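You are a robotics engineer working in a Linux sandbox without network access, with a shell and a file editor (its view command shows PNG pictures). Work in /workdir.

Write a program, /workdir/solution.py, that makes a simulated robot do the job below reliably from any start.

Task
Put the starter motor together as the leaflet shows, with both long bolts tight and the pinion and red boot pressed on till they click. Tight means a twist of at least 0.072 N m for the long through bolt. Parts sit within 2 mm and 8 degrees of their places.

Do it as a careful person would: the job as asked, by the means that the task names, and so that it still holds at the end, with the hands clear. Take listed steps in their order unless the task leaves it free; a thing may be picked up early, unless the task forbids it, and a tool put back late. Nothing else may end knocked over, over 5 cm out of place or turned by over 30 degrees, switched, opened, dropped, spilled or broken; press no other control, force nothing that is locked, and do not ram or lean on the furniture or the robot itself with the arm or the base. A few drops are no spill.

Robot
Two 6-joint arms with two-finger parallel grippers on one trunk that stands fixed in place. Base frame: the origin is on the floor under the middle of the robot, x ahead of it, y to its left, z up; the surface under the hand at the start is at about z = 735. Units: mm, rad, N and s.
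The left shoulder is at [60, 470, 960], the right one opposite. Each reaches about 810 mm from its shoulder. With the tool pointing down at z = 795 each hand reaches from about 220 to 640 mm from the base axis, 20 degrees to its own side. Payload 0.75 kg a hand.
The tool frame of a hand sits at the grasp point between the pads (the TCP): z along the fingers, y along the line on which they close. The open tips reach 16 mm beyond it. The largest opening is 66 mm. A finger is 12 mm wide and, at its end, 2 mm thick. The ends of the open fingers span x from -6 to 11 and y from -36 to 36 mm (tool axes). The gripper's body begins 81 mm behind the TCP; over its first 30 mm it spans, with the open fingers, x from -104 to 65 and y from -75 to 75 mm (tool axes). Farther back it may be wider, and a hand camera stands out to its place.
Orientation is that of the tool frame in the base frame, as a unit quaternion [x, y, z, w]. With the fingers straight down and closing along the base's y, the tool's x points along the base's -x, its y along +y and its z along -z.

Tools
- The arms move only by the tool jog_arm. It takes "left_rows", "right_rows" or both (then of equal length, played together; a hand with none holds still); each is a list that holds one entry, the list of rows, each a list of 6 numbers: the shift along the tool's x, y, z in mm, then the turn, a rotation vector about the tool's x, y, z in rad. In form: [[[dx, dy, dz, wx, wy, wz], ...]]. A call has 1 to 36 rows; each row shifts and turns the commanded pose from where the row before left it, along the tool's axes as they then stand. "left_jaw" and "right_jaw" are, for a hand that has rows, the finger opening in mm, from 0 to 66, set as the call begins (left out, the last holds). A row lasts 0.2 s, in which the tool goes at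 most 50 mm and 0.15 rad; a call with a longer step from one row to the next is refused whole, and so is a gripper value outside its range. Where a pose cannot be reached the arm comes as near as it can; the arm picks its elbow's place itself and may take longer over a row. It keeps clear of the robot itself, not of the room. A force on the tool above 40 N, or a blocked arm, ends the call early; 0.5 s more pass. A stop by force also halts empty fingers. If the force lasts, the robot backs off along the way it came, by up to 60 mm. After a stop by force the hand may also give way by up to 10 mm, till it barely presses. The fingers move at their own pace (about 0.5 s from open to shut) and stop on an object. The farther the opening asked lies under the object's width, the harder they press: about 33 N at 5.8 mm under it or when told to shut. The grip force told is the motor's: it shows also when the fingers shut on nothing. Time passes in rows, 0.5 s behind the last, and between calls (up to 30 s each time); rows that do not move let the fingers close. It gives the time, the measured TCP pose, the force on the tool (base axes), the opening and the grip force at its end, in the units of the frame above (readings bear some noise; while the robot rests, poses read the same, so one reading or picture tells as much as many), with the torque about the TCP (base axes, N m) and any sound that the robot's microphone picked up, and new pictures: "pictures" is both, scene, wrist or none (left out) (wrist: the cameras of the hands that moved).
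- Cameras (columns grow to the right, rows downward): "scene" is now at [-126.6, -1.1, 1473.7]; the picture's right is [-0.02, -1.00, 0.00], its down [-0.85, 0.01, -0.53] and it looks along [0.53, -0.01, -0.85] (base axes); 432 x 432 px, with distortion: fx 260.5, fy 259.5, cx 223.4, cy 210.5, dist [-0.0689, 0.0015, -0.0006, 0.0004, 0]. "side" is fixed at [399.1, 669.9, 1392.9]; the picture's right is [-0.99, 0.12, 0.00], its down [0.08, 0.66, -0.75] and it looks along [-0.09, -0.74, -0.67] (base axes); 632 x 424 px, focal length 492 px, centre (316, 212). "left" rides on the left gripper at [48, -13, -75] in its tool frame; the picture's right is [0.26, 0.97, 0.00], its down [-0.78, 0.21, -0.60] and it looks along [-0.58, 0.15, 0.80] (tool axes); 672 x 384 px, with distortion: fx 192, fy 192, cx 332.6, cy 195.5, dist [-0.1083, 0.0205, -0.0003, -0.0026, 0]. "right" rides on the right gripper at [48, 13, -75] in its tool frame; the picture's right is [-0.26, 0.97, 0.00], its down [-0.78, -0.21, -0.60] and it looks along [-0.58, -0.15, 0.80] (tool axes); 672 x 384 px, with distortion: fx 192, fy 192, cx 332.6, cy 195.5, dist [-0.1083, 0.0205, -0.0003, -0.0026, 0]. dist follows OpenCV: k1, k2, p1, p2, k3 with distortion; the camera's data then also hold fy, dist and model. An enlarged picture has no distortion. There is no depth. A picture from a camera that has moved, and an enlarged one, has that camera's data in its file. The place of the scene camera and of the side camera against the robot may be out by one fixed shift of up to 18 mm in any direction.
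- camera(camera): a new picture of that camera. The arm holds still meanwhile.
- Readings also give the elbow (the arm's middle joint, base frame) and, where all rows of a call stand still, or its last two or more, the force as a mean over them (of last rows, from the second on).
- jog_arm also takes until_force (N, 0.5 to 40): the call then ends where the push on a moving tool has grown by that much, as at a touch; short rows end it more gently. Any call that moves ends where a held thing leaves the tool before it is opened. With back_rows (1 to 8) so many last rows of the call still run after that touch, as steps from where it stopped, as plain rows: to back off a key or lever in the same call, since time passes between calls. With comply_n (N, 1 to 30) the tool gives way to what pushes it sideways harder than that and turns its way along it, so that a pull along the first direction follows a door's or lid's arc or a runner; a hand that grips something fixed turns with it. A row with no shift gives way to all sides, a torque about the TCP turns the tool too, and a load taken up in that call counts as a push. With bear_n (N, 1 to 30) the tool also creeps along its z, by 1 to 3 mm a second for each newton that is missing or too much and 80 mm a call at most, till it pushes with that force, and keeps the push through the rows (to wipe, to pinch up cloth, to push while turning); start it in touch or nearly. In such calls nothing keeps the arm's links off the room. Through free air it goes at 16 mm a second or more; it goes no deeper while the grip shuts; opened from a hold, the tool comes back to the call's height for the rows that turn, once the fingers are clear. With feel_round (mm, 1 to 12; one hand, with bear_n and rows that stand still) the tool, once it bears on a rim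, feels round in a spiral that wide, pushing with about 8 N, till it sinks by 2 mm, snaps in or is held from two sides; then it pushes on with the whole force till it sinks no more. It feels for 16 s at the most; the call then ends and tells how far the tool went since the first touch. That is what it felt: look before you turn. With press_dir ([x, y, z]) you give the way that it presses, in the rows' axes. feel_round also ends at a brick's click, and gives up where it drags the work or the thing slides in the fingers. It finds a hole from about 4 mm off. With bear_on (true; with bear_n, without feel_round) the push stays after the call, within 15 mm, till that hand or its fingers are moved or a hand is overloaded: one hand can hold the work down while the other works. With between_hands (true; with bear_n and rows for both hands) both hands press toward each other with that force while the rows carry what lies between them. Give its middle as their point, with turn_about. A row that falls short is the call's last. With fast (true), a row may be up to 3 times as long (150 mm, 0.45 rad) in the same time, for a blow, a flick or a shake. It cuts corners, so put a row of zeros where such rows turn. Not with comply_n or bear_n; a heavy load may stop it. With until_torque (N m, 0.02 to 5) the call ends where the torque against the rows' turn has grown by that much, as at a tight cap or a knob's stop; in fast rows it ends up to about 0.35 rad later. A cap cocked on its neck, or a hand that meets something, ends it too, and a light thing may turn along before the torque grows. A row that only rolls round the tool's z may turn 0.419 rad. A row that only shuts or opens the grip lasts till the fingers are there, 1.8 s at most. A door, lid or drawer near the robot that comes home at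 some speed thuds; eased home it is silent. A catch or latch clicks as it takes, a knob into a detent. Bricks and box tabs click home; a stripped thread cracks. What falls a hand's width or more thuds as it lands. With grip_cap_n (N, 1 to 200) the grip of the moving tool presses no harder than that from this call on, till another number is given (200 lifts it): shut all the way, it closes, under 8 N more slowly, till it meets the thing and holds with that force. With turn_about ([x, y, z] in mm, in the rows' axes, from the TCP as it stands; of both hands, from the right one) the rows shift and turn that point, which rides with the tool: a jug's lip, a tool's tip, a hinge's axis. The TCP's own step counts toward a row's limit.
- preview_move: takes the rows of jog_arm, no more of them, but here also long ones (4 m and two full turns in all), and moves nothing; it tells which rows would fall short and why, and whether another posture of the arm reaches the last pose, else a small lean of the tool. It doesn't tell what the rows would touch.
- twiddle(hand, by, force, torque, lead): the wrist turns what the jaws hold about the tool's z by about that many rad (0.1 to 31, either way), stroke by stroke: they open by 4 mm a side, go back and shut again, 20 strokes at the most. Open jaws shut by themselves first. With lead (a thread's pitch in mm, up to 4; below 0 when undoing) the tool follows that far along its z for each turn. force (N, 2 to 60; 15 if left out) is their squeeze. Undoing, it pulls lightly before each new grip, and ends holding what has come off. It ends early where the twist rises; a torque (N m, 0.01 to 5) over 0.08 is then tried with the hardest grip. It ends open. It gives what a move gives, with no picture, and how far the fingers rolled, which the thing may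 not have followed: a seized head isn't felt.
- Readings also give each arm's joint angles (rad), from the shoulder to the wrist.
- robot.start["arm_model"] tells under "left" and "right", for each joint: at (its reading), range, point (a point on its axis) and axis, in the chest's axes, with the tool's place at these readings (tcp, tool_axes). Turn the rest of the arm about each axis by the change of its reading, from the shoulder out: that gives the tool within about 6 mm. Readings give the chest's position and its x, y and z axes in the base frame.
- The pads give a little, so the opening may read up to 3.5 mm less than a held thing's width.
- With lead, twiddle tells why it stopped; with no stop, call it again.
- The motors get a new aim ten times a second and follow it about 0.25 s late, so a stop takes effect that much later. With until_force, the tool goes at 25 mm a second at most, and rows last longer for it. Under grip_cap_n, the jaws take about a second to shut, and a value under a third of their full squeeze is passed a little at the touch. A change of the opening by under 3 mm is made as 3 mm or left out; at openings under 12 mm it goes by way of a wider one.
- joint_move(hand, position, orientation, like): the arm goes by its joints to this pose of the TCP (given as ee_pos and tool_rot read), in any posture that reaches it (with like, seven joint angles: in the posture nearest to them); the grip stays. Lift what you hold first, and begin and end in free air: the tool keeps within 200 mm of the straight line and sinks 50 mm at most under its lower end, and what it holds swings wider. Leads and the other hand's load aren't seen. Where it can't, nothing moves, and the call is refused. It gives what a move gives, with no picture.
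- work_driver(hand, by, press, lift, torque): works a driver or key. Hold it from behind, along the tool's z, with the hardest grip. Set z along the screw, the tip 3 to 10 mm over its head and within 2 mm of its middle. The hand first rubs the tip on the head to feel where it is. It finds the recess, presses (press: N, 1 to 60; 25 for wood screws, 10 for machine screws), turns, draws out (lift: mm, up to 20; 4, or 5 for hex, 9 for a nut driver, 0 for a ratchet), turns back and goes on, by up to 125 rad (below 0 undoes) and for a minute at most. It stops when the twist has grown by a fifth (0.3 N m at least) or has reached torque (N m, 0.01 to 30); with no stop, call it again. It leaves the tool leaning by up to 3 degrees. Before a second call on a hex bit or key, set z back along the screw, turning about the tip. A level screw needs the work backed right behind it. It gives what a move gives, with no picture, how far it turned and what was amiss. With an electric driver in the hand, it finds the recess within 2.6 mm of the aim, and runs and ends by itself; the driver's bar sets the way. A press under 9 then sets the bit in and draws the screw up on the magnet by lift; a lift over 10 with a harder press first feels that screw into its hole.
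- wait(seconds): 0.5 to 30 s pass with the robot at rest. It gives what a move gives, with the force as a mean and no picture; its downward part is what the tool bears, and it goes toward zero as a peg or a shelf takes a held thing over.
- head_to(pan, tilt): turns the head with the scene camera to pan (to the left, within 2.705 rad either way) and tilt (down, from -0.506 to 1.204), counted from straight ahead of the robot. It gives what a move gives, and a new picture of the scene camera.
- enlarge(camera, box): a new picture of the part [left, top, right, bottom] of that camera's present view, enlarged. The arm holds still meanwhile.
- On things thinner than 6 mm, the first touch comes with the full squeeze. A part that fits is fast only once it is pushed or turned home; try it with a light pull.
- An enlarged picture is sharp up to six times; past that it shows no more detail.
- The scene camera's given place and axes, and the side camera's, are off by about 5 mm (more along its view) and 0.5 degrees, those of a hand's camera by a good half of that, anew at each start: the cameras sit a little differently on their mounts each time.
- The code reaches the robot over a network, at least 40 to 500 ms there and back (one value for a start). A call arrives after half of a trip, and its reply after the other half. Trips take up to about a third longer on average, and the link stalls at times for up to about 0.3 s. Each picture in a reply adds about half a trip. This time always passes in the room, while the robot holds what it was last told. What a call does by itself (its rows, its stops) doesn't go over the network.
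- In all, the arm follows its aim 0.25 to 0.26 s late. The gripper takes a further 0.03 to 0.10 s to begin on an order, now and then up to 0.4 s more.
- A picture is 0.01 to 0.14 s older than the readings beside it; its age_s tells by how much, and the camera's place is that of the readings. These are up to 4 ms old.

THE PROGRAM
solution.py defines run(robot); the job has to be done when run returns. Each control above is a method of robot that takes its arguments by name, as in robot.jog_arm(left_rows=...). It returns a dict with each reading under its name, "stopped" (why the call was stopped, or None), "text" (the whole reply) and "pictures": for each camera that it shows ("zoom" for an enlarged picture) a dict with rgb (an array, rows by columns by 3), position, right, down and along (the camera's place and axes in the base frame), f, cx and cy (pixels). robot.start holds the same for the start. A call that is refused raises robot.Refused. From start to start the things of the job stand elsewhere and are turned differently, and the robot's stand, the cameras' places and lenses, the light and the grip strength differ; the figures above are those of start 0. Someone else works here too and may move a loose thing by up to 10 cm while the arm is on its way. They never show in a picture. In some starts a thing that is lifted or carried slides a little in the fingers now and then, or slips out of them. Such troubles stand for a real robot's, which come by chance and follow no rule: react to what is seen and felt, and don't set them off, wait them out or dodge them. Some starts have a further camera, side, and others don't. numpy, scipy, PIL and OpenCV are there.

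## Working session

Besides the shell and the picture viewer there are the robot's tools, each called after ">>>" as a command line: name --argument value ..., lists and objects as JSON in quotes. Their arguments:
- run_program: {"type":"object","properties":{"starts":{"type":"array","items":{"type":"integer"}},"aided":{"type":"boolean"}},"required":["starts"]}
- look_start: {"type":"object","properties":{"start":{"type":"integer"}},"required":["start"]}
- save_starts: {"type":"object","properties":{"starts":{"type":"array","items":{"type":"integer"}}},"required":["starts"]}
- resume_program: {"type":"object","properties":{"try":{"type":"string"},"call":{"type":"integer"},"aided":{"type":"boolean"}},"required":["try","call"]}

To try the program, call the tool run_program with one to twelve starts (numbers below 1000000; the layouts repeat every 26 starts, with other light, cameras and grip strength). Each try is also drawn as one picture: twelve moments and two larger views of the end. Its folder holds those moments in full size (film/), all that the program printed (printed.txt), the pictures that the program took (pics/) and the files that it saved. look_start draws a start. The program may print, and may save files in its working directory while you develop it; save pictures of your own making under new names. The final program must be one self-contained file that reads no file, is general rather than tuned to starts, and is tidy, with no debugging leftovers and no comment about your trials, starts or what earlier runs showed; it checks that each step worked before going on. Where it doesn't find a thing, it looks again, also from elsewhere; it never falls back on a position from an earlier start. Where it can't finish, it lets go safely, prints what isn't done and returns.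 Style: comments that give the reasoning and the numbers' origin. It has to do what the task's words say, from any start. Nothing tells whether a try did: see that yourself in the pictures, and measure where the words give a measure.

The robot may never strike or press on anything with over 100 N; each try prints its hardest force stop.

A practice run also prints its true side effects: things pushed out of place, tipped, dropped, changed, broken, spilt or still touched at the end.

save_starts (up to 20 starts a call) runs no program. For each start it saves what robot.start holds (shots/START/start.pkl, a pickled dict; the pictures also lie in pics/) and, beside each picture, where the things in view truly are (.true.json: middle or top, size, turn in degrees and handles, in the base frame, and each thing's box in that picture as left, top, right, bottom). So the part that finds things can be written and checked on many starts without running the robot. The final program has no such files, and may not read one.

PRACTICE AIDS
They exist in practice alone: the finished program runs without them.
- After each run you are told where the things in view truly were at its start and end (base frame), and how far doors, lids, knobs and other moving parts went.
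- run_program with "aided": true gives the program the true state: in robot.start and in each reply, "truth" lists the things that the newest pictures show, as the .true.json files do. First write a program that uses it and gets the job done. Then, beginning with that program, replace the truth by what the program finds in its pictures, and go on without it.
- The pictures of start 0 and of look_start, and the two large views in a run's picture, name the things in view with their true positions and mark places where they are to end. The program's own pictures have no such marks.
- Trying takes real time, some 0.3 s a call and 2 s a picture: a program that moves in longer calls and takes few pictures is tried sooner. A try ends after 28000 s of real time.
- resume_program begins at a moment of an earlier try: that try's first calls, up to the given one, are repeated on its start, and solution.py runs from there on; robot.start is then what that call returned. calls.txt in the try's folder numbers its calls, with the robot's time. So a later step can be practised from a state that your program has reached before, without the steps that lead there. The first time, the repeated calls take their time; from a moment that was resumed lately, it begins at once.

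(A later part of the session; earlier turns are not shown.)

```bash
cd /workdir; cat src/j_plan.py src/k_steps.py 
```

```text
# ---------------------------------------------------------------------------
# Choosing a grasp that suits both where a part lies and where it has to go
# ---------------------------------------------------------------------------

class Grasp(NamedTuple):
    T: np.ndarray  # the tool in the part's frame
    point: np.ndarray  # between the fingertips, in the part's frame
    width: float
    lean: float  # of the fingers from the part's axis, in degrees

    @property
    def opening(self):
        """Leaves each finger 5 mm of room."""
        return min(self.width + 10, 66)

    def holds(self, width):
        """Whether this opening is what the fingers read on the part: the pads give by up to 3.5 mm."""
        return max(self.width - 5, 0.8) < width < self.width + 2

    def cant(self, degrees):
        """Tips the part's far side up, about the place where it is held."""
        return pose(self.point, rot(unit(np.cross(Z, self.point)) * degrees * DEG)) @ pose(-self.point)


class Plan(NamedTuple):
    cost: float
    arm: Arm
    grasp: Grasp
    target: np.ndarray  # the part's pose where it is put down


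@functools.lru_cache(maxsize=None)
def grasps(kind, grips=None):
    """The fingers lean only about the line on which they close, so that their faces stay flat on the part."""
    found = []
    for point, width, direction in grips or kind.grips:
        turns = np.arange(0, 360, 15) * DEG if direction is None else direction + np.array([0, math.pi])
        for lean in (0, 6, 12, 18, 24, 30, 36, 42, 45, 48, 51, 54, 57, 66, 78, 90, 102, 114, 129, 135):
            for side, turn in itertools.product((-1, 1) if lean else (1,), turns):
                axes = rot(Z * (turn - 90 * DEG)) @ hand_axes(0, side * lean * DEG)
                # A leaning fingertip has one corner low: it goes that much higher, and a little past the middle.
                tip = point + Z * math.sin(2 * min(lean, 90) * DEG) + axes[:, 2] * [1, 1, 0] * min(3.0, 0.12 * width)
                T = pose(tip, axes) @ pose((-TIP_MIDDLE, 0, -TIP))
                if min(hull.distance(apply(inv(T), kind.cloud)).min() for hull in PALM) > 5:
                    found.append(Grasp(T, np.array(point, float), width, lean))
    return found


def look_alikes(kind, T):
    """The poses that count as T."""
    count = kind.fold if kind.fold in (1, 2) else 24
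    return [T @ spin(2 * math.pi * k / count) for k in range(count)]


def nearest_alike(kind, T, wanted):
    """Of the poses that count as T, the one that is turned most nearly as `wanted`."""
    turn = heading(inv(T) @ wanted)
    return T @ spin(turn - wrap(turn, 2 * math.pi / kind.fold) if kind.fold in (1, 2) else turn)


def approach(T):
    """The way nearest to straight up on which a part stays between the fingers of a tool at T."""
    return unit(Z - T[:3, 1] * T[2, 1])


def leeway(room, T, opening, cloud):
    """The room that the hand has on its way down to T, beyond the least it needs: the
    fingertips are placed to about 1 mm, and the palm swings a good deal more."""
    least = FAR
    for height in (0, 14, 35):
        P = pose(approach(T) * height) @ T
        least = min(least, room.clearance(P, fingers(opening), cloud) - 0.8, room.clearance(P, PALM, cloud) - 5)
        if least < 0:
            break
    return least


def plan_move(room, arms, part, source, targets, rise=0.0, most_lean=180, cant=0):
    """The easiest way to take a part from source to one of the targets, coming down from `rise`
    above it; None if no one grasp will do."""
    choices = [g for g in grasps(part.kind) if g.lean <= most_lean]
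    in_part, cloud = np.array([g.T for g in choices]), room.cloud([part])
    picks, places = source @ in_part, np.array(targets)[:, None] @ np.array([g.cant(cant) @ g.T for g in choices])
    # The more a hand leans, the less of the part its fingers cover.
    leaning = sum((np.arccos(np.clip(-T[..., 2, 2], -1, 1)) / (28 * DEG)) ** 2 for T in (picks, places))
    costs = np.array([arm.strain(picks) + arm.strain(up(30) @ picks) + 1.5 * arm.strain(places)
                      + 0.5 * arm.strain(up(rise) @ places) + leaning for arm in arms])
    clouds = [cloud[np.linalg.norm((cloud - T[:3, 3])[:, :2], axis=1) < 230] for T in (source, targets[0])]
    known, best = {}, None

    def room_at(T, opening, cloud):
        key = (T.round(1) + 0).tobytes(), opening
        if key not in known:
            known[key] = leeway(room, T, opening, cloud)
        return known[key]

    for index in np.argsort(costs, axis=None):
        a, t, g = np.unravel_index(index, costs.shape)
        cost, grasp = costs[a, t, g], choices[g]
        if not np.isfinite(cost) or (best and cost > best.cost):
            break
        least = room_at(picks[g], grasp.opening, clouds[0])
        if least >= 0:
            spare = least, room_at(places[t, g], min(grasp.width + RELEASE, 66), clouds[1])
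            cost += sum(max(0, 3 - s) / 2 for s in spare)
            if spare[1] >= 0 and (best is None or cost < best.cost):
                best = Plan(cost, arms[a], grasp, targets[t])
    return best


RELEASE = 5.0  # by how much the fingers open to let go
EXTRA_MOVE = 12  # what it costs to put a part down and take it again


def free_spots(room, part, near):
    """Places on the board with nothing within 60 mm, the nearest first."""
    grid = apply(room.board, [(x, y, 0) for x in range(-100, 121, 20) for y in range(-260, 261, 20)])
    cloud = room.cloud([part])[::7, :2]
    space = np.array([np.linalg.norm(cloud - p[:2], axis=1).min() for p in grid]) - part.kind.radius
    cost = np.linalg.norm(grid - near, axis=1) / 100 + np.maximum(60 - space, 0) / 8
    return grid[np.argsort(cost)]


def plan_detour(room, arms, part, *wish):
    """Where no one grasp will do: a first move to a free spot, from which the part can be taken to
    its seat, or failing that be stood up. wish: the arguments of `plan_move` from the targets on."""
    kind, best = part.kind, None
    lying = [[R @ spin(k * 90 * DEG) for k in range(4)] for R in rest_poses(kind)[::3] if abs(R[2, 2]) < 0.5]
    # A long thing is not stood on its end.
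    standing = [look_alikes(kind, R) for R in standing_poses(kind)[::2] if kind.height < 2.5 * kind.radius]

    def move(source, spot, turns):
        poses = [pose(spot - Z * apply(R, kind.outline - kind.middle)[:, 2].min()) @ R @ pose(-kind.middle) for R in turns]
        return plan_move(room, arms, part, source, poses)

    spots = []
    for spot in free_spots(room, part, (part.centre + wish[0][0][:3, 3]) / 2):
        if all(np.linalg.norm(spot - other) > 70 for other in spots):
            spots.append(spot)
            for turns in standing + lying:
                first = move(part.T, spot, turns)
                if not first or (best and first.cost > best.cost):
                    continue
                second, further = plan_move(room, arms, part, first.target, *wish), 0
                if not second and standing and first.target[2, 2] < 0.5:
                    second, further = move(first.target, spot, standing[0]), 2 * EXTRA_MOVE
                if second and (not best or first.cost + second.cost + further < best.cost):
                    best = first._replace(cost=first.cost + second.cost + further)
            if (best and len(spots) > 1) or len(spots) == 6:
                break
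    return best


# ---------------------------------------------------------------------------
# The leaflet's steps
# ---------------------------------------------------------------------------

class Step(NamedTuple):
    kind: Kind
    seat: tuple  # where its foot belongs, in the bracket's frame
    guide: Kind  # the part that it has to get into or over
    mouth: float  # how high over the seat it gets to the first tight place
    clear: float  # how high over the seat it is clear of all the rest
    inside: float  # below this height it is past the last tight place, and may be let go
    squeeze: float = 200  # N; 200 is all that the gripper has
    most_lean: float = 48
    cant: float = 0  # degrees; the ring is tipped up so that the finger inside it passes the armature

    @property
    def release(self):
        """A height at which the hand must have room to let go."""
        return self.mouth + 2 if self.cant else min(self.inside - 0.7, 4)


STEPS = [
    Step(BEARING, (0, 0, 8.1), BRACKET, 4.3, 16, 3.0),
    Step(HOLDER, (0, 0, 12.8), BRACKET, 6.2, 12, 4.2),
    Step(BRUSH, (0, BOX, 15.0), HOLDER, 7, 10, 4.8, most_lean=54),
    Step(BRUSH, (0, -BOX, 15.0), HOLDER, 7, 14, 4.8, most_lean=54),
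    Step(ARMATURE, (0, 0, 2.5), BRACKET, 12.6, 26, 3.0),
    Step(RING, (0, 0, 10.4), BRACKET, 8.2, 94, 4.8, most_lean=30, cant=22),
    Step(HOUSING, (0, 0, 13.7), ARMATURE, 34.3, 91, 2.2),
    Step(SHIM, (0, 0, 67), ARMATURE, 35.3, 38, 6.0, 10),
    Step(COVER, (0, 0, 65.2), ARMATURE, 37.1, 40, 2.5),
    Step(BOLT, (0, EAR, 10), COVER, 65.1, 68, 3.0),
    Step(BOLT, (0, -EAR, 10), COVER, 65.1, 70, 3.0),
    Step(PINION, (0, 0, 90), ARMATURE, 12.3, 14, 9.0),
    Step(BOOT, (STUD, 0, 10.1), BRACKET, 12.4, 14, 9.0, 5, most_lean=57)]
# The large and the plain are looked for first, so that the small are not mistaken for bits of them.
SEARCH_ORDER = [BRACKET, COVER, HOUSING, ARMATURE, BOOT, RING, HOLDER, BEARING, SHIM, BOLT, PINION, BRUSH]
SEEN = 0.38  # a part is there if this share of its edges is; true fits give 0.45 to 0.7


# ---------------------------------------------------------------------------
# Keeping track of the parts and the motor
# ---------------------------------------------------------------------------

class Scout:
    def __init__(self, robot):
        self.robot, self.room = robot, Room()
        self.arms = [Arm(robot, side) for side in ("left", "right")]
        self.bracket = Part(BRACKET)
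        self.room.parts = [self.bracket] + [Part(step.kind) for step in STEPS]
        self.misses = []  # (kind, place) where a close look did not find it
        self.scene = self.home = None

    @property
    def hold(self):
        return next((arm.hold for arm in self.arms if arm.hold), None)

    def use(self, arm):
        """The other arm makes way; with None, both do."""
        for other in self.arms:
            if other is not arm:
                self.room.park(other)

    def survey(self):
        self.use(None)
        return Survey(overview(self.robot, "scene", self.scene))

    def find_board(self):
        self.use(None)
        for tilt in (0.9, 0.8, 1.0):
            self.scene = View(self.robot.head_to(pan=0.0, tilt=tilt)["pictures"]["scene"])
            survey = self.survey()
            board = survey.board()
            if board.share < SEEN:
                continue
            # The board lies level on the bench and its size is known: that corrects the camera's given place.
            self.room.board = pose([*board.T[:2, 3], BOARD_Z]) @ spin(heading(board.T))
            for view in (self.scene, survey.view):
                view.T = self.room.board @ inv(board.T) @ view.T
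            leaflet = survey.leaflet()
            self.room.walls[1:] = [] if leaflet is None else [Hull(apply(leaflet, LEAFLET.corners), False)]
            self.take_stock(survey)
            if self.bracket.T is not None:
                self.bracket.T, self.bracket.in_motor = upright(self.bracket.T), np.eye(4)
                return
        raise Trouble("the parts board with the end bracket is not in sight")

    def get_ready(self):
        """Calibrate both arms on the bracket; that counts only if it has stayed put meanwhile."""
        self.find_board()
        for arm in self.arms:
            for _ in range(3):
                self.use(arm)
                arm.errors, was = np.zeros(len(ERROR_SPREAD)), self.bracket.T
                calibrated = calibrate(arm, self.room, self.bracket)
                self.find_motor()
                note("calibrated", BRACKET, ok=calibrated, change=gap(was, self.bracket.T))
                if calibrated and np.linalg.norm(gap(was, self.bracket.T)[:2]) < 3:
                    self.place_motor(was)
                    break
            else:
                raise Trouble(f"the {arm.side} hand does not see the bracket")

    # -- loose parts

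    def missed(self, kind, place):
        return sum(k is kind and np.linalg.norm(p - place) < 12 for k, p in self.misses)

    def take_stock(self, survey, only=None):
        """Place the loose parts by a survey, or only this one."""
        room = self.room
        wanted = [only] if only else [p for p in room.parts if p.in_motor is None]
        for part in room.parts:
            if part.T is not None and part not in wanted:
                survey.take(part.body, 2)
        for part in sorted(wanted, key=lambda p: SEARCH_ORDER.index(p.kind)):
            part.T = next((T for score, share, T in survey.candidates(part.kind, room)
                           if score > 0.03 and self.missed(part.kind, apply(T, part.kind.middle)) < 2), None)
            if part.T is not None:
                survey.take(part.body, 2)
        if not only:
            for body in [p.body for p in room.parts if p.T is not None] + [(FIXTURES, room.board), (room.walls, np.eye(4))]:
                survey.take(body, 6)
            room.clutter = survey.clutter()

    def search(self, part):
        """Look over the bench from the head; failing that, from the hands, which see behind things."""
        self.take_stock(self.survey())
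        for x, y in itertools.product((70, -40), (150, -150, 300, 0, -300)):
            if part.T is not None:
                return
            arm = self.look_at(apply(self.room.board, (x, y, 0)), 150, 0)
            view = arm.view_of(self.robot.camera(camera=arm.side)["pictures"][arm.side])
            survey = Survey(overview(self.robot, arm.side, view))
            survey.take(view.near[0], 3)
            self.take_stock(survey, part)

    def look_at(self, point, distance, yaw):
        """Point the hand that does it most easily at a place, and return its arm."""
        yaws, tilts = [yaw + d for d in (0, -25, 25, -50, 50)], [12, 6, 18, 24, 30, 36, 42, 48]
        for farther in (0, 30, 60):
            spots = [(*spot, arm) for arm in self.arms
                     for spot in itertools.islice(self.room.viewpoints(arm, point, distance + farther, yaws, tilts), 1)]
            if spots:
                _, T, arm = min(spots, key=lambda spot: spot[0])
                self.use(arm)
                self.room.travel(arm, T, jaw=66)
                return arm
        raise Trouble("a place is out of both hands' sight")

    def surroundings(self, part):
        return self.room.bodies([part], part.centre)

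    def frame(self, part, T, margin):
        """Points to frame what shows of a part at T."""
        points = apply(T, part.kind.outline)
        if part.kind is BOLT and self.room.on_rest(BOLT, T):
            points = apply(T, [Z * 55, Z * BOLT.height])
        return (points[:, None] + margin * CUBE_DIRECTIONS).reshape(-1, 3)

    def locate(self, part):
        """Find out from close by how a loose part lies."""
        for _ in range(6):
            if part.T is None:
                self.search(part)
            if part.T is None:
                break
            top = np.r_[part.centre[:2], apply(part.T, part.kind.outline)[:, 2].max()]
            arm = self.look_at(top, 45, 50 * self.missed(part.kind, part.centre))
            view = arm.look(self.frame(part, part.T, 16))
            fit = recognise(part.kind, part.T, view, self.room, self.surroundings(part), 15)
            note("locate", part.kind, view, fit)
            if fit.share > SEEN:
                part.T = fit.T
                return
            self.misses.append((part.kind, part.centre))
            part.T = None
        raise Trouble(f"the {part.kind.name} is not to be found")

    # -- the motor

    @property
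    def fitted(self):
        return [p for p in self.room.parts if p.in_motor is not None]

    @property
    def motor(self):
        """The solids of all that is fitted, in the bracket's frame."""
        return [Placed(solid, p.in_motor) for p in self.fitted for solid in p.kind.solids]

    def place_motor(self, T):
        for part in self.fitted:
            part.T = T @ part.in_motor

    def find_motor(self):
        """Look for the motor from the head: first where it was, then up to 110 mm round there."""
        self.use(None)
        for doubt, turn in ((6, 0), (110, 40)):
            frame = zoom_frame(self.scene, ball(self.bracket.centre + 30 * Z, 75 + doubt))
            view = View(self.robot.enlarge(camera="scene", box=frame)["pictures"]["zoom"], self.scene.T)
            guesses = [upright(self.bracket.T) @ spin(a * DEG) for a in range(-turn, turn + 1, 8)]
            fit = match(self.motor, guesses, view, doubt, [8, 8, 0.3, 0.003, 0.003, 0.1], self.surroundings(self.bracket)[:1], 4)
            note("found", BRACKET, change=gap(self.bracket.T, fit.T), share=fit.share)
            if fit.share > SEEN:
                return self.place_motor(upright(fit.T))
        raise Trouble("the motor is not to be found")

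    def sight_motor(self, arm, point, guide=None):
        """Take the motor's place afresh from a picture of what lies round this point of it.
        It stands loose on the board, so any touch may have shifted or turned it."""
        spread = [2, 2, 2, 0.004, 0.004, 0.03]
        for doubt, turn in ((7, 5), (35, 20), (7, 5)):
            view = arm.look(np.vstack([ball(point, 24), ball(self.bracket.centre, 23 + doubt)]))
            view.near += [(arm.hold.part.kind.solids, arm.hold.T)] if arm.hold else []
            hidden = self.room.bodies(self.fitted, point)
            level = pose(self.bracket.T[:3, 3]) @ spin(heading(self.bracket.T))
            fit = fit_edges(self.motor, level, [view], spread, hidden, 5.5)
            guesses = [level @ spin(a * DEG) for a in range(-turn, turn + 1, 5)]
            moved = match(self.motor, guesses, view, doubt, spread, hidden, start=5.5)
            fit = moved if moved.share > fit.share + 0.02 else fit
            note("motor", BRACKET, view, fit, solids=self.motor, change=gap(self.bracket.T, fit.T))
            if fit.share > SEEN - 0.03:
                point = apply(fit.T @ inv(self.bracket.T), point)
                self.place_motor(fit.T)
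                if doubt < 10:
                    if guide not in (None, self.bracket):
                        self.refit(guide, view)
                    return view
            elif doubt > 10:
                break
        raise Lost("the motor is not where it was")

    def refit(self, part, view):
        """A fitted part has some play: the armature leans in its bearing, the others shift and turn."""
        spread = [0.2, 0.2, 0.2, 0.012, 0.012, 0.01] if part.kind is ARMATURE else [0.4, 0.4, 0.1, 0.003, 0.003, 0.02]
        fit = fit_edges(part.kind.solids, part.T, [view], spread, self.surroundings(part), 5.5)
        note("refit", part.kind, view, fit, change=gap(part.T, fit.T))
        if fit.share > SEEN and fit.length > 100:
            part.T, part.in_motor = fit.T, inv(self.bracket.T) @ fit.T


def upright(T):
    """T, standing level on the board."""
    return pose([*T[:2, 3], BOARD_Z]) @ spin(heading(T))
```

```bash
cd /workdir; cat src/l_hands.py; cat dev/rd.py dev/br.py
```

```text
# ---------------------------------------------------------------------------
# Taking parts up and putting them down
# ---------------------------------------------------------------------------

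CARRY_MARGIN = 20  # mm round a carried part, which may slide in the fingers on the way


class Hold:
    """A part in a hand."""

    def __init__(self, plan, part):
        self.arm, self.grasp, self.target, self.part, self.source = plan.arm, plan.grasp, plan.target, part, part.T
        self.in_tool, self.cant = inv(self.arm.tool) @ part.T, np.eye(4)
        # The fingers have drawn it to their middle.
        self.in_tool[1, 3] -= apply(self.in_tool, self.grasp.point)[1]

    @property
    def T(self):
        return self.arm.tool @ self.in_tool

    @property
    def hull(self):
        kind = self.part.kind
        ends = [(kind.radius * math.cos(a), kind.radius * math.sin(a), z)
                for a in np.arange(12) * 30 * DEG for z in (0, kind.height)]
        return Hull(apply(self.in_tool, ends), False)

    @property
    def uncanted(self):
        return self.T @ inv(self.cant)

    def tool_for(self, T):
        return T @ self.cant @ inv(self.in_tool)


def standoff(T, part):
    """The shift that takes the fingertips of a tool at T back from a part, and clear of its top."""
    tips = apply(T, (TIP_MIDDLE, 0, TIP))
    return approach(T) * (np.clip(apply(part.T, part.kind.outline)[:, 2].max() - tips[2], 0, 25) + 9)


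class Handler(Scout):
    def pick(self, part, plan, squeeze):
        arm, grasp, kind = plan.arm, plan.grasp, part.kind
        self.use(arm)
        T = part.T @ grasp.T
        back = standoff(T, part)
        self.room.travel(arm, pose(back) @ T, margin=12, jaw=grasp.opening)
        # A last look, from almost where the hand will grip, takes out the arm's own errors.
        view = arm.look(self.frame(part, part.T, 6))
        fit = match(kind.solids, [part.T], view, 5, [3, 3, 3, 0.01, 0.01, 0.05], self.surroundings(part), start=5.5)
        note("pregrasp", kind, view, fit)
        if fit.share < SEEN:
            raise Trouble(f"the {kind.name} is not where it was")
        part.T = fit.T if kind.fold else nearest_alike(kind, fit.T, part.T)
        T, point = part.T @ grasp.T, apply(inv(grasp.T), grasp.point)
        arm.go(pose(back / 2) @ T)
        arm.go(T)
        arm.settle(T, point, across=0.8, along=0.5, tries=8)
        note("grasp", kind, miss=apply(arm.tool, point) - apply(T, point))
        arm.set_jaw(0, rows=1, grip_cap_n=squeeze)
        arm.set_jaw(0)
        note("shut", kind, width=arm.width)
        if not grasp.holds(arm.width):
            raise Trouble(f"the fingers shut to {arm.width:.1f} mm on the {kind.name}")
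        arm.hold, part.T = Hold(plan, part), None
        self.room.lift_clear(arm)
        self.check_hold()

    def check_hold(self):
        """See how the part sits in the fingers; it may have slid since the last look."""
        hold = self.hold
        arm, kind = hold.arm, hold.part.kind
        if not hold.grasp.holds(arm.width):
            raise Trouble(f"the {kind.name} has left the fingers")
        # Between flat fingers it can shift along them and swing about the closing line, but little else.
        axes = np.kron(np.eye(2), arm.tool[:3, :3])
        spread = axes @ np.diag(np.square([2, 0.5, 2, 0.02, 0.05, 0.03])) @ axes.T
        # The rubber boot flattens between them, to 0.5 mm more than they read.
        flattened = (1 - (arm.width + 0.5) / hold.grasp.width) * (kind is BOOT)
        shape = pose(axes=np.eye(3) - flattened * np.outer(hold.in_tool[1, :3], hold.in_tool[1, :3]))
        solids = [Placed(solid, shape @ pose(-hold.grasp.point)) for solid in kind.solids]
        T, others = hold.T @ pose(hold.grasp.point), self.room.bodies([hold.part], hold.T[:3, 3])
        view = arm.look(self.frame(hold.part, hold.T, 4))
        fit = match(solids, [T], view, 2.5, spread, others, start=5.5)
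        if fit.share < SEEN + 0.04:
            view = arm.look(self.frame(hold.part, hold.T, 12))
            swings = [nudge(T, np.r_[0, 0, 0, axes[:3, 1] * a * DEG]) for a in range(-36, 37, 6)]
            swung = match(solids, swings, view, 11, 4 * spread, others, 4)
            fit = swung if swung.share > max(SEEN, fit.share + 0.05) else fit
        fit = fit._replace(T=fit.T @ pose(-hold.grasp.point))
        note("hold", kind, view, fit, change=gap(hold.in_tool, inv(view.tool) @ fit.T))
        if fit.share < SEEN - 0.08:
            raise Trouble(f"the {kind.name} is not seen in the fingers")
        hold.in_tool = inv(view.tool) @ fit.T

    def let_go(self):
        """Take the push off, open a little and leave upward."""
        hold, arm = self.hold, self.hold.arm
        arm.follow([arm.q], free=False)
        hold.part.T, arm.hold = hold.T, None
        arm.set_jaw(min(hold.grasp.width + RELEASE, 66), grip_cap_n=200)
        arm.go(pose(standoff(arm.tool, hold.part)) @ arm.tool)
        arm.go(arm.within_reach(up(12) @ arm.tool))
        # Wide open, the fingers hide least from the camera.
        for opening in (66, 50, 36):
            if opening > arm.width and self.room.clearance(arm.tool, fingers(opening), self.room.cloud()) > 4:
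                return arm.set_jaw(opening)

    def put_down(self, T):
        hold, hold.cant = self.hold, np.eye(4)
        self.room.travel(hold.arm, hold.tool_for(up(20) @ T), CARRY_MARGIN)
        self.check_hold()
        for height in (6, 1, -3):
            hold.arm.go(hold.tool_for(up(height) @ T), free=height > 3)
        self.let_go()
"""rd.py RUN START [kinds|all] [pics]: print the notes of a try"""
exec(open('/workdir/dev/sc.py').read())
NAMES={k.name:k for k in KINDS.values()}
def view_of(e): return View(unpack(e['pic']),e['cam'])
def fmt(v):
    if isinstance(v,np.ndarray):
        if len(v)==6: return '[%s|%s]'%(' '.join('%.1f'%x for x in v[:3]),' '.join('%.1f'%x for x in v[3:]/DEG))
        return '[%s]'%' '.join('%.1f'%x for x in v)
    return '%.2f'%v if isinstance(v,float) else str(v)
SKIP={'state','tag','what','kind','n','t','pic','cam','tool','w','hand','world','board','held','T','solids','length'}
def line(e): return '%d %.0fs %s %s '%(e['n'],e['t'],e['what'],(e['kind'] or '').split()[-1][:5] if e['kind'] else '')+' '.join('%s'%fmt(v) if k in('change','off','miss','share','h') else '%s=%s'%(k,fmt(v)) for k,v in e.items() if k not in SKIP)
def picture(e,k=1,crop=None):
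    v=view_of(e); hand=(fingers(2*(abs(e['hand'][0,1])-1.65+1.77)),e['tool'])
    if 'T' not in e: im=draw(v,[],k)
    else:
        solids=[Placed(s,T) for n,T in e['solids'] for s in NAMES[n].solids] if 'solids' in e else NAMES[e['kind']].solids
        im=draw(v,[(solids,e['T'])],k,others=[hand],crop=crop)
    return label(im,'%d %s %.2f'%(e['n'],e['what'],e.get('share',0)))
if __name__=='__main__':
    d=loads(int(sys.argv[1]))[int(sys.argv[2])] if 0 else pickle.load(open(glob.glob('/workdir/runs/%03d_start%s/log.pkl'%(int(sys.argv[1]),sys.argv[2]))[0],'rb'))
    a,b=(map(int,sys.argv[3].split('-')) if len(sys.argv)>3 else (0,1e9)); whats=sys.argv[4].split(',') if len(sys.argv)>4 else []
    ims=[]; low=[]
    for e in d['log']:
        if not a<=e['n']<=b: continue
        if e['tag']=='note' and e['what']=='lower': low.append('%.1f(%.1f,%.1f)'%(e['h'],*e['off'])); continue
        if e['tag']=='call' and e['text'] or e['tag']=='note':
            if low: print('   lower',*low); low=[]
        if e['tag']=='call' and e['text'] and e['name']!='joint_move': print(e['n'],e['name'],e['args'],[l[:110] for l in e['text'].split('\n') if not l.startswith(('left','right','clock','chest','head','stops so'))])
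        if e['tag']=='note':
            print(line(e))
            if 'pic' in e and (e['what'] in whats or 'all' in whats): ims.append(picture(e))
    if low: print('   lower',*low)
    if ims: sheet(ims[-12:],2 if len(ims)<5 else 3,scale=1 if len(ims)<5 else .72)
"""br.py RUN [starts]: one line per part (bolt turning left out)"""
exec(open('/workdir/dev/rd.py').read().split("if __name__")[0])
D=loads(int(sys.argv[1])); want=[int(a) for a in sys.argv[2:]]
for s,d in D.items():
    if want and s not in want: continue
    print('== start',s); out=''; seen=set()
    for e in d['log']:
        if e['tag']=='call' and 'heard' in e['reply']: out+=' <%s>'%e['reply']['heard']
        if e['tag']!='note': continue
        w=e['what']
        if w in('plan','detour'): print(out[:420]); out='%d %s%s %s%d/%.0f'%(e['n'],'*' if w=='detour' else '',e['kind'].split()[-1][:4],e['arm'][0],e['lean'],e['cost'])
        elif w in('locate','pregrasp') and e['share']<.45: out+=' %s%.2f'%(w[:3],e['share'])
        elif w=='hold' and (e['share']<.40 or np.abs(e['change'][:3]).max()>3 or np.abs(e['change'][3:]).max()>6*DEG): out+=' H%d%s%.2f'%(e['n'],fmt(e['change']),e['share'])
        elif w=='motor' and e['share']<.38: out+=' M%d:%.2f'%(e['n'],e['share'])
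        elif w=='settled': out+=' |'; k=len(out)
        elif w=='lower': out=out[:k]+'%.0f'%e['h']
        elif w=='inspect' and (e['share']<.42 or abs(e['off'][2])>1): out+=' =>%.1f %.2f'%(e['off'][2],e['share'])
        elif w=='trouble': out+=' {%d %s}'%(e['n'],e['why'].replace('the ','').replace('stopped in row','')[:62])
        elif w=='press': out+=' p%.0f'%e['F'][2]
        elif w=='centre': out+=' centre'
        elif w=='snug': out+=' snug%d/%d'%(len(e['twists'].split()),e['push'])
    print(out[:420])
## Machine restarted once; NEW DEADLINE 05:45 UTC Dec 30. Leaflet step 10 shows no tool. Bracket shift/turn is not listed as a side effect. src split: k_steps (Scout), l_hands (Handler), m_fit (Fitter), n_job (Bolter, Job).
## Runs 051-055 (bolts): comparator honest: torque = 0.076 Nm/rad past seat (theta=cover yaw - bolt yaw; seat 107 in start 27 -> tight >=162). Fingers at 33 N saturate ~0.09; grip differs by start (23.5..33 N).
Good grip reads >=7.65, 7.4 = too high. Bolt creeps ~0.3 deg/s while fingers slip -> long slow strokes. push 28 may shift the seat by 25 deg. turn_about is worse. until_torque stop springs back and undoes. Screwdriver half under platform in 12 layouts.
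```

```bash
cd /workdir; ls runs | tail -22; python3 dev/br.py 47 | cut -c1-330
```

```text
039_start2
040_start2
041_start2
042_start2
043_start2
044_start2
045_start2
046_start2
047_start16
047_start26
047_start27
047_start29
047_start32
047_start39
048_start27
049_start27
050_start27
051_start27
052_start27
053_start27
054_start27
055_start27
== start 16

61 bear l0/1 |1
89 hold l0/0 |-0
119 brus l6/1 |0
151 brus l24/14 |-0
181 arma l12/0 |-0
213 ring l0/1 |
246 hous l6/0 |-1
282 shim l18/1 |-0
320 cove r18/3 |1
352 bolt r12/1 |1
388 bolt r24/3 |1 snug15/14 snug25/14 {655 left arm stopped:  1 (left hand): held thing left tool; comman} snug44/14 snug34/19 snug24/14 snug37/14 snug42/14 snug37/14 {1087 left arm stopped:  1 (left hand): held thing left tool; comman} {1153 left arm stopped:  1 (left hand): held thing left tool; comman} {1226 left arm stopped:
== start 26

61 brac r12/0
88 bear l18/2 |2
115 hold l18/2 |6 |1
152 brus l24/6 |6 |7 |7 |3
221 brus r18/2 |7 |1
264 arma l18/1 H282[0.7 0.0 3.4|0.0 0.3 0.0]0.52 |13 |13 |0
317 ring l0/1 H328[0.8 -1.3 -3.1|0.8 -0.7 -0.1]0.62 | =>1.5 0.34 =>4.6 0.33 {438 seal ring is not to be found} {518 seal ring is not to be found} {598 seal ring is not to be found} {678 seal ring is not to be found} {758 seal ring is not to be found} {838 seal ring is not to be found} {918 seal ring is not to be found}
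== start 27

59 bear r0/1 |0
88 hold r12/1 |6 |1
129 brus r24/6 |1
166 brus r6/0 |1
199 arma l36/9 |-0
232 ring l24/6 H245[-3.2 0.3 -1.3|7.3 12.1 3.3]0.66 |
276 hous r30/8 |4 |0
321 shim r0/0 |-1
355 cove r0/0 |1
389 bolt r0/0 |-0
429 bolt r0/0 |0 snug10/14 snug25/14 {685 right arm stopped:  1 (right hand): held thing left tool; comm} {711 right arm stopped:  1 (right hand): held thing left tool; comm} {735 right arm stopped:  1 (right hand): held thing left tool; comm} {761 right arm stopped:  1 (right hand): held thing left tool; comm} {785 right arm st
== start 29

59 bear r6/1 |0
87 hold r18/3 |6 |0
126 brus l30/13 |1 =>4.7 0.56
160 brus r6/1 |1
193 arma l36/7 |5 H219[-3.1 0.2 2.9|-0.1 -0.9 -0.3]0.45 |-0 =>3.4 0.48
240 ring l6/2 H250[-0.5 -1.0 -3.1|-0.3 -0.3 -0.1]0.57 | =>0.7 0.35 =>0.5 0.35 centre
297 hous l42/10 {305 fingers shut to 0.0 mm on housing}
309 hous l45/11 pre0.28 {311 housing is not where it was}
315 hous l45/11 pre0.29 {317 housing is not where it was}
321 hous l45/11 pre0.29 {323 housing is not where it was}
327 hous l45/11 pre0.29 {329 housing is not where it was}
333 hous l45/11 pre0.26 {335 housing is not where it was}
339 hous l45/11 pre0.29 {341 housing is not where it was}
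== start 32

61 brac l18/1
86 bear l12/1 |0
116 hold l6/1 |1
146 brus l12/3 |0
178 brus r30/10 |6 |9 |7 |6 |1
248 arma l12/0 |12 |12 |-0
293 ring l0/1 |
335 hous l18/1 |-2
370 shim l30/5 |0
412 cove r30/6 |1
450 bolt r24/2 |64 |1
504 bolt r30/9 H513[-3.8 -1.5 2.0|0.6 -2.0 -0.8]0.67 |2 snug6/14 snug28/19 snug27/19 snug26/19
846 pini r36/11 |1
877 pini l7/1 p15 p18 <snap> p22
900 boot r51/15 |12 |10 H934[0.4 -0.1 -2.3|0.1 13.1 -0.5]0.60 | {941 right arm stopped: out of reach} M947:0.38 {947 boot sits badly in fingers}
963 boot r51/15 |2 =>2.0 0.56
996 boot l11/4 p14 p19 p24 p29 p30 p33 <snap> p35
== start 39

59 bear r12/1 |0
86 hold r30/6 |-0
121 *brus l18/16
142 brus r12/1 |-0
173 brus r6/0 pre0.01 {175 brush is not where it was} loc0.11
190 brus r12/1 |7 |0
231 arma r36/9 |-1
266 ring l30/15 H277[0.0 1.0 -2.3|-2.6 -1.8 3.0]0.38 H281[1.2 -2.2 -2.1|0.3 1.0 -0.7]0.39 | =>3.2 0.62 =>2.9 0.64 centre
326 hous r42/15 |-1
363 shim r6/1 |-0
398 cove r12/1 |0
436 bolt r6/0 |-0
475 bolt r18/1 |0 snug24/14 snug24/14 snug11/19 snug25/14
776 pini r6/1 |1 =>1.1 0.62
802 pini r7/1 <snap> p14
817 *boot r78/18
837 boot r51/17 |14 |14 |14 |14 |15 |13 |14 |13 |12 |14 {944 boot does not go in} |13 |14 |14 |13 |14 |14 |13 |4 =>2.7 0.56
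1024 boot r17/6 p10 p16 p23 p26 p29 p33 {1038 right arm stopped:  3 (right hand): force on tool passed its l}
1041 boot r17/6 p10 p15 p24 p27 p29 p31 p35 {1060 right arm stopped:  3 (right hand): force on tool passed its l}
1063 boot r17/6 p9 p14 p23 p30 p31 p32 p35 {1081 right arm stopped:  3 (right hand): force on tool passed its l}
1084 boot r17/6 p11 p16 p24 p28 p30 p32 p34 {1103 right arm stopped:  3 (right hand): force on tool passed its l}
1106 boot r17/6 p13 p15 p23 p27 p30 p34 p36 <snap> {1127 right arm stopped:  3 (right hand): force on tool passed its l}
```

```bash
cd /workdir; rm -f /tmp/a.png; python3 dev/rd.py 47 26 325-400 inspect,hold | cut -c1-200; cat dev/sc.py; cat dev/env.py | head -60
```

```text
326 532s shut ring width=2.50
328 534s hold ring [0.8 -1.3 -3.1|0.8 -0.7 -0.1] 0.62
330 539s hold ring [0.1 -0.3 -0.5|0.4 -0.2 0.1] 0.57
331 539s motor brack [-0.5 -0.4 0.6|-0.0 0.5 -0.1] 0.48
334 546s hold ring [0.0 -0.0 0.1|0.2 0.1 0.1] 0.59
335 546s motor brack [0.4 0.0 -0.0|-0.1 -0.2 -0.2] 0.45
337 550s hold ring [0.1 -0.3 -1.4|0.7 -2.2 -0.0] 0.61
338 550s motor brack [0.1 0.1 -0.2|-0.1 -0.1 0.2] 0.44
345 561s settled ring [0.2 0.3 -0.1] 13.20
354 583s motor brack [0.3 -0.4 0.2|0.6 0.4 0.4] 0.46
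355 583s inspect ring [-1.8 -1.2 1.5|1.4 0.7 0.2] free=[2.9 -1.8 4.0|-9.0 6.3 0.1] free_share=0.42 0.34
357 590s motor brack [0.0 0.2 -0.5|-0.1 -0.6 -0.2] 0.42
358 590s inspect ring [0.9 -3.3 4.6|1.1 -1.4 0.1] free=[3.8 0.8 3.0|-2.4 2.8 -0.5] free_share=0.33 0.33
exec(open('/workdir/dev/env.py').read()); sys.path.append('/workdir/dev')
def unpack(p): return {**p,'rgb':cv2.imdecode(p['rgb'],1)}
def tiles(d): return [View(unpack(l['pic'])) for l in d['log'] if l['tag']=='tile']
def full(d): return [View(unpack(l['pic'])) for l in d['log'] if l['tag']=='scene'][0]
def ortho(views,z,x0=200,x1=720,y0=-480,y1=480,s=1.5):
    xs=np.arange(x1,x0,-1/s); ys=np.arange(y1,y0,-1/s)
    P=np.stack([*np.meshgrid(xs,ys,indexing='ij'),np.full((len(xs),len(ys)),z)],-1)
    out=np.zeros(P.shape,np.uint8)
    for v in views:
        px=v.project(P).astype(np.float32); m=v.shows(P,1)
        out[m]=cv2.remap(v.rgb,px[...,0],px[...,1],cv2.INTER_LINEAR)[m]
    return out
exec(open('/workdir/dev/helpers.py').read())
def mosaic(views,s=1.5):
    eye=views[0].eye; x1,y1=720,500
    f=s*(eye[2]-745)
    rgb=ortho(views,745,x0=200,x1=x1,y0=-y1,y1=y1,s=s)
    return View(dict(rgb=rgb,f=f,cx=(y1-eye[1])*s,cy=(x1-eye[0])*s),pose(eye,np.c_[-Y,-X,-Z]))
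def true_parts(truth):
    out=truth_parts(truth)
    for p in out:
        t=p.truth
        if t.get('tilt'):
            p.T=pose(t['centre'])@spin((t['yaw'])*DEG)@pose(axes=rot(Y*t['tilt']*DEG))@pose(-p.kind.middle)
    return out
def silhouette(view,body):
    px=view.project(apply(body[1],surface(body[0],6))); lo=np.maximum(px.min(0)-2,0).astype(int); hi=np.minimum(px.max(0)+3,[view.width,view.height]).astype(int)
    g=np.stack(np.meshgrid(np.arange(lo[0],hi[0]),np.arange(lo[1],hi[1])),-1).reshape(-1,2)
    return g[np.isfinite(depth_along([body],view.eye,view.rays(g)))]
"""exec all src parts into this namespace"""
import glob, pickle, sys, os, time
for _f in sorted(glob.glob('/workdir/src/[a-y]_*.py')):
    exec(compile(open(_f).read(), _f, 'exec'))
np.set_printoptions(precision=2,suppress=True,linewidth=170)
def load(run,name='log.pkl'):
    return pickle.load(open(glob.glob(f'/workdir/runs/{run:03d}_*/{name}')[0],'rb'))
def draw(view,bodies,k=2,others=(),pitch=None,crop=None,cols=((0,255,0),(255,0,255),(0,255,255),(255,128,0))):
    im=cv2.resize(view.rgb[...,::-1],None,fx=k,fy=k,interpolation=cv2.INTER_CUBIC)
    allp=[]
    for i,(solids,T) in enumerate(bodies):
        p,t=visible_edges(solids,T,view,pitch or 4/view.scale(T[:3,3]),[b for j,b in enumerate(bodies) if j!=i]+list(others))
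        px=(view.project(apply(T,p))+0.5)*k-0.5; allp.append(px)
        for u,v in px: cv2.circle(im,(int(u*16),int(v*16)),10,cols[i%len(cols)],-1,cv2.LINE_AA,4)
    if crop is not None and len(allp[0]):
        c=(allp[0].min(0)+allp[0].max(0))/2
        return cv2.getRectSubPix(im,crop,(float(int(c[0])),float(int(c[1]))))
    return im
def sheet(ims,cols,out='/tmp/a.png',scale=1):
    h=max(i.shape[0] for i in ims); w=max(i.shape[1] for i in ims); rows=(len(ims)+cols-1)//cols
    M=np.zeros((rows*h,cols*w,3),np.uint8)
    for k,i in enumerate(ims): M[k//cols*h:k//cols*h+i.shape[0],k%cols*w:k%cols*w+i.shape[1]]=i
    if scale!=1: M=cv2.resize(M,None,fx=scale,fy=scale,interpolation=cv2.INTER_AREA)
    cv2.imwrite(out,M)
def label(im,s):
    cv2.putText(im,str(s),(2,13),0,0.45,(0,0,0),3); cv2.putText(im,str(s),(2,13),0,0.45,(0,255,255),1); return im
def loads(run,name='log.pkl'):
    return {int(f.split('start')[1].split('/')[0]):pickle.load(open(f,'rb')) for f in sorted(glob.glob(f'/workdir/runs/{run:03d}_*/{name}'))}
PAL=[(255,0,0),(0,160,0),(0,0,255),(200,0,200),(0,160,200),(90,90,90),(200,160,0),(0,0,0)]
def plot(series,xr,yr,w=330,h=240,title=''):
    im=np.full((h,w,3),255,np.uint8); f=lambda x,y:(int((x-xr[0])/(xr[1]-xr[0])*w),int(h-(y-yr[0])/(yr[1]-yr[0])*h))
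    def ticks(r):
        s=10**np.floor(np.log10((r[1]-r[0])/3)); s*=[1,2,5][int(np.searchsorted([2,5],(r[1]-r[0])/3/s,'right'))]; return np.arange(np.ceil(r[0]/s),r[1]/s)*s
    for x in ticks(xr): cv2.line(im,f(x,yr[0]),f(x,yr[1]),(215,)*3); cv2.putText(im,'%g'%x,(f(x,0)[0],h-3),0,.33,(0,0,0))
    for y in ticks(yr): cv2.line(im,f(xr[0],y),f(xr[1],y),(215,)*3); cv2.putText(im,'%g'%y,(1,f(0,y)[1]),0,.33,(0,0,0))
    for k,s in enumerate(series):
        for x,y in s: cv2.circle(im,f(x,y),2,PAL[k%8],-1)
    cv2.putText(im,title,(30,12),0,.4,(0,0,0)); cv2.rectangle(im,(0,0),(w-1,h-1),(0,0,0)); return im
```

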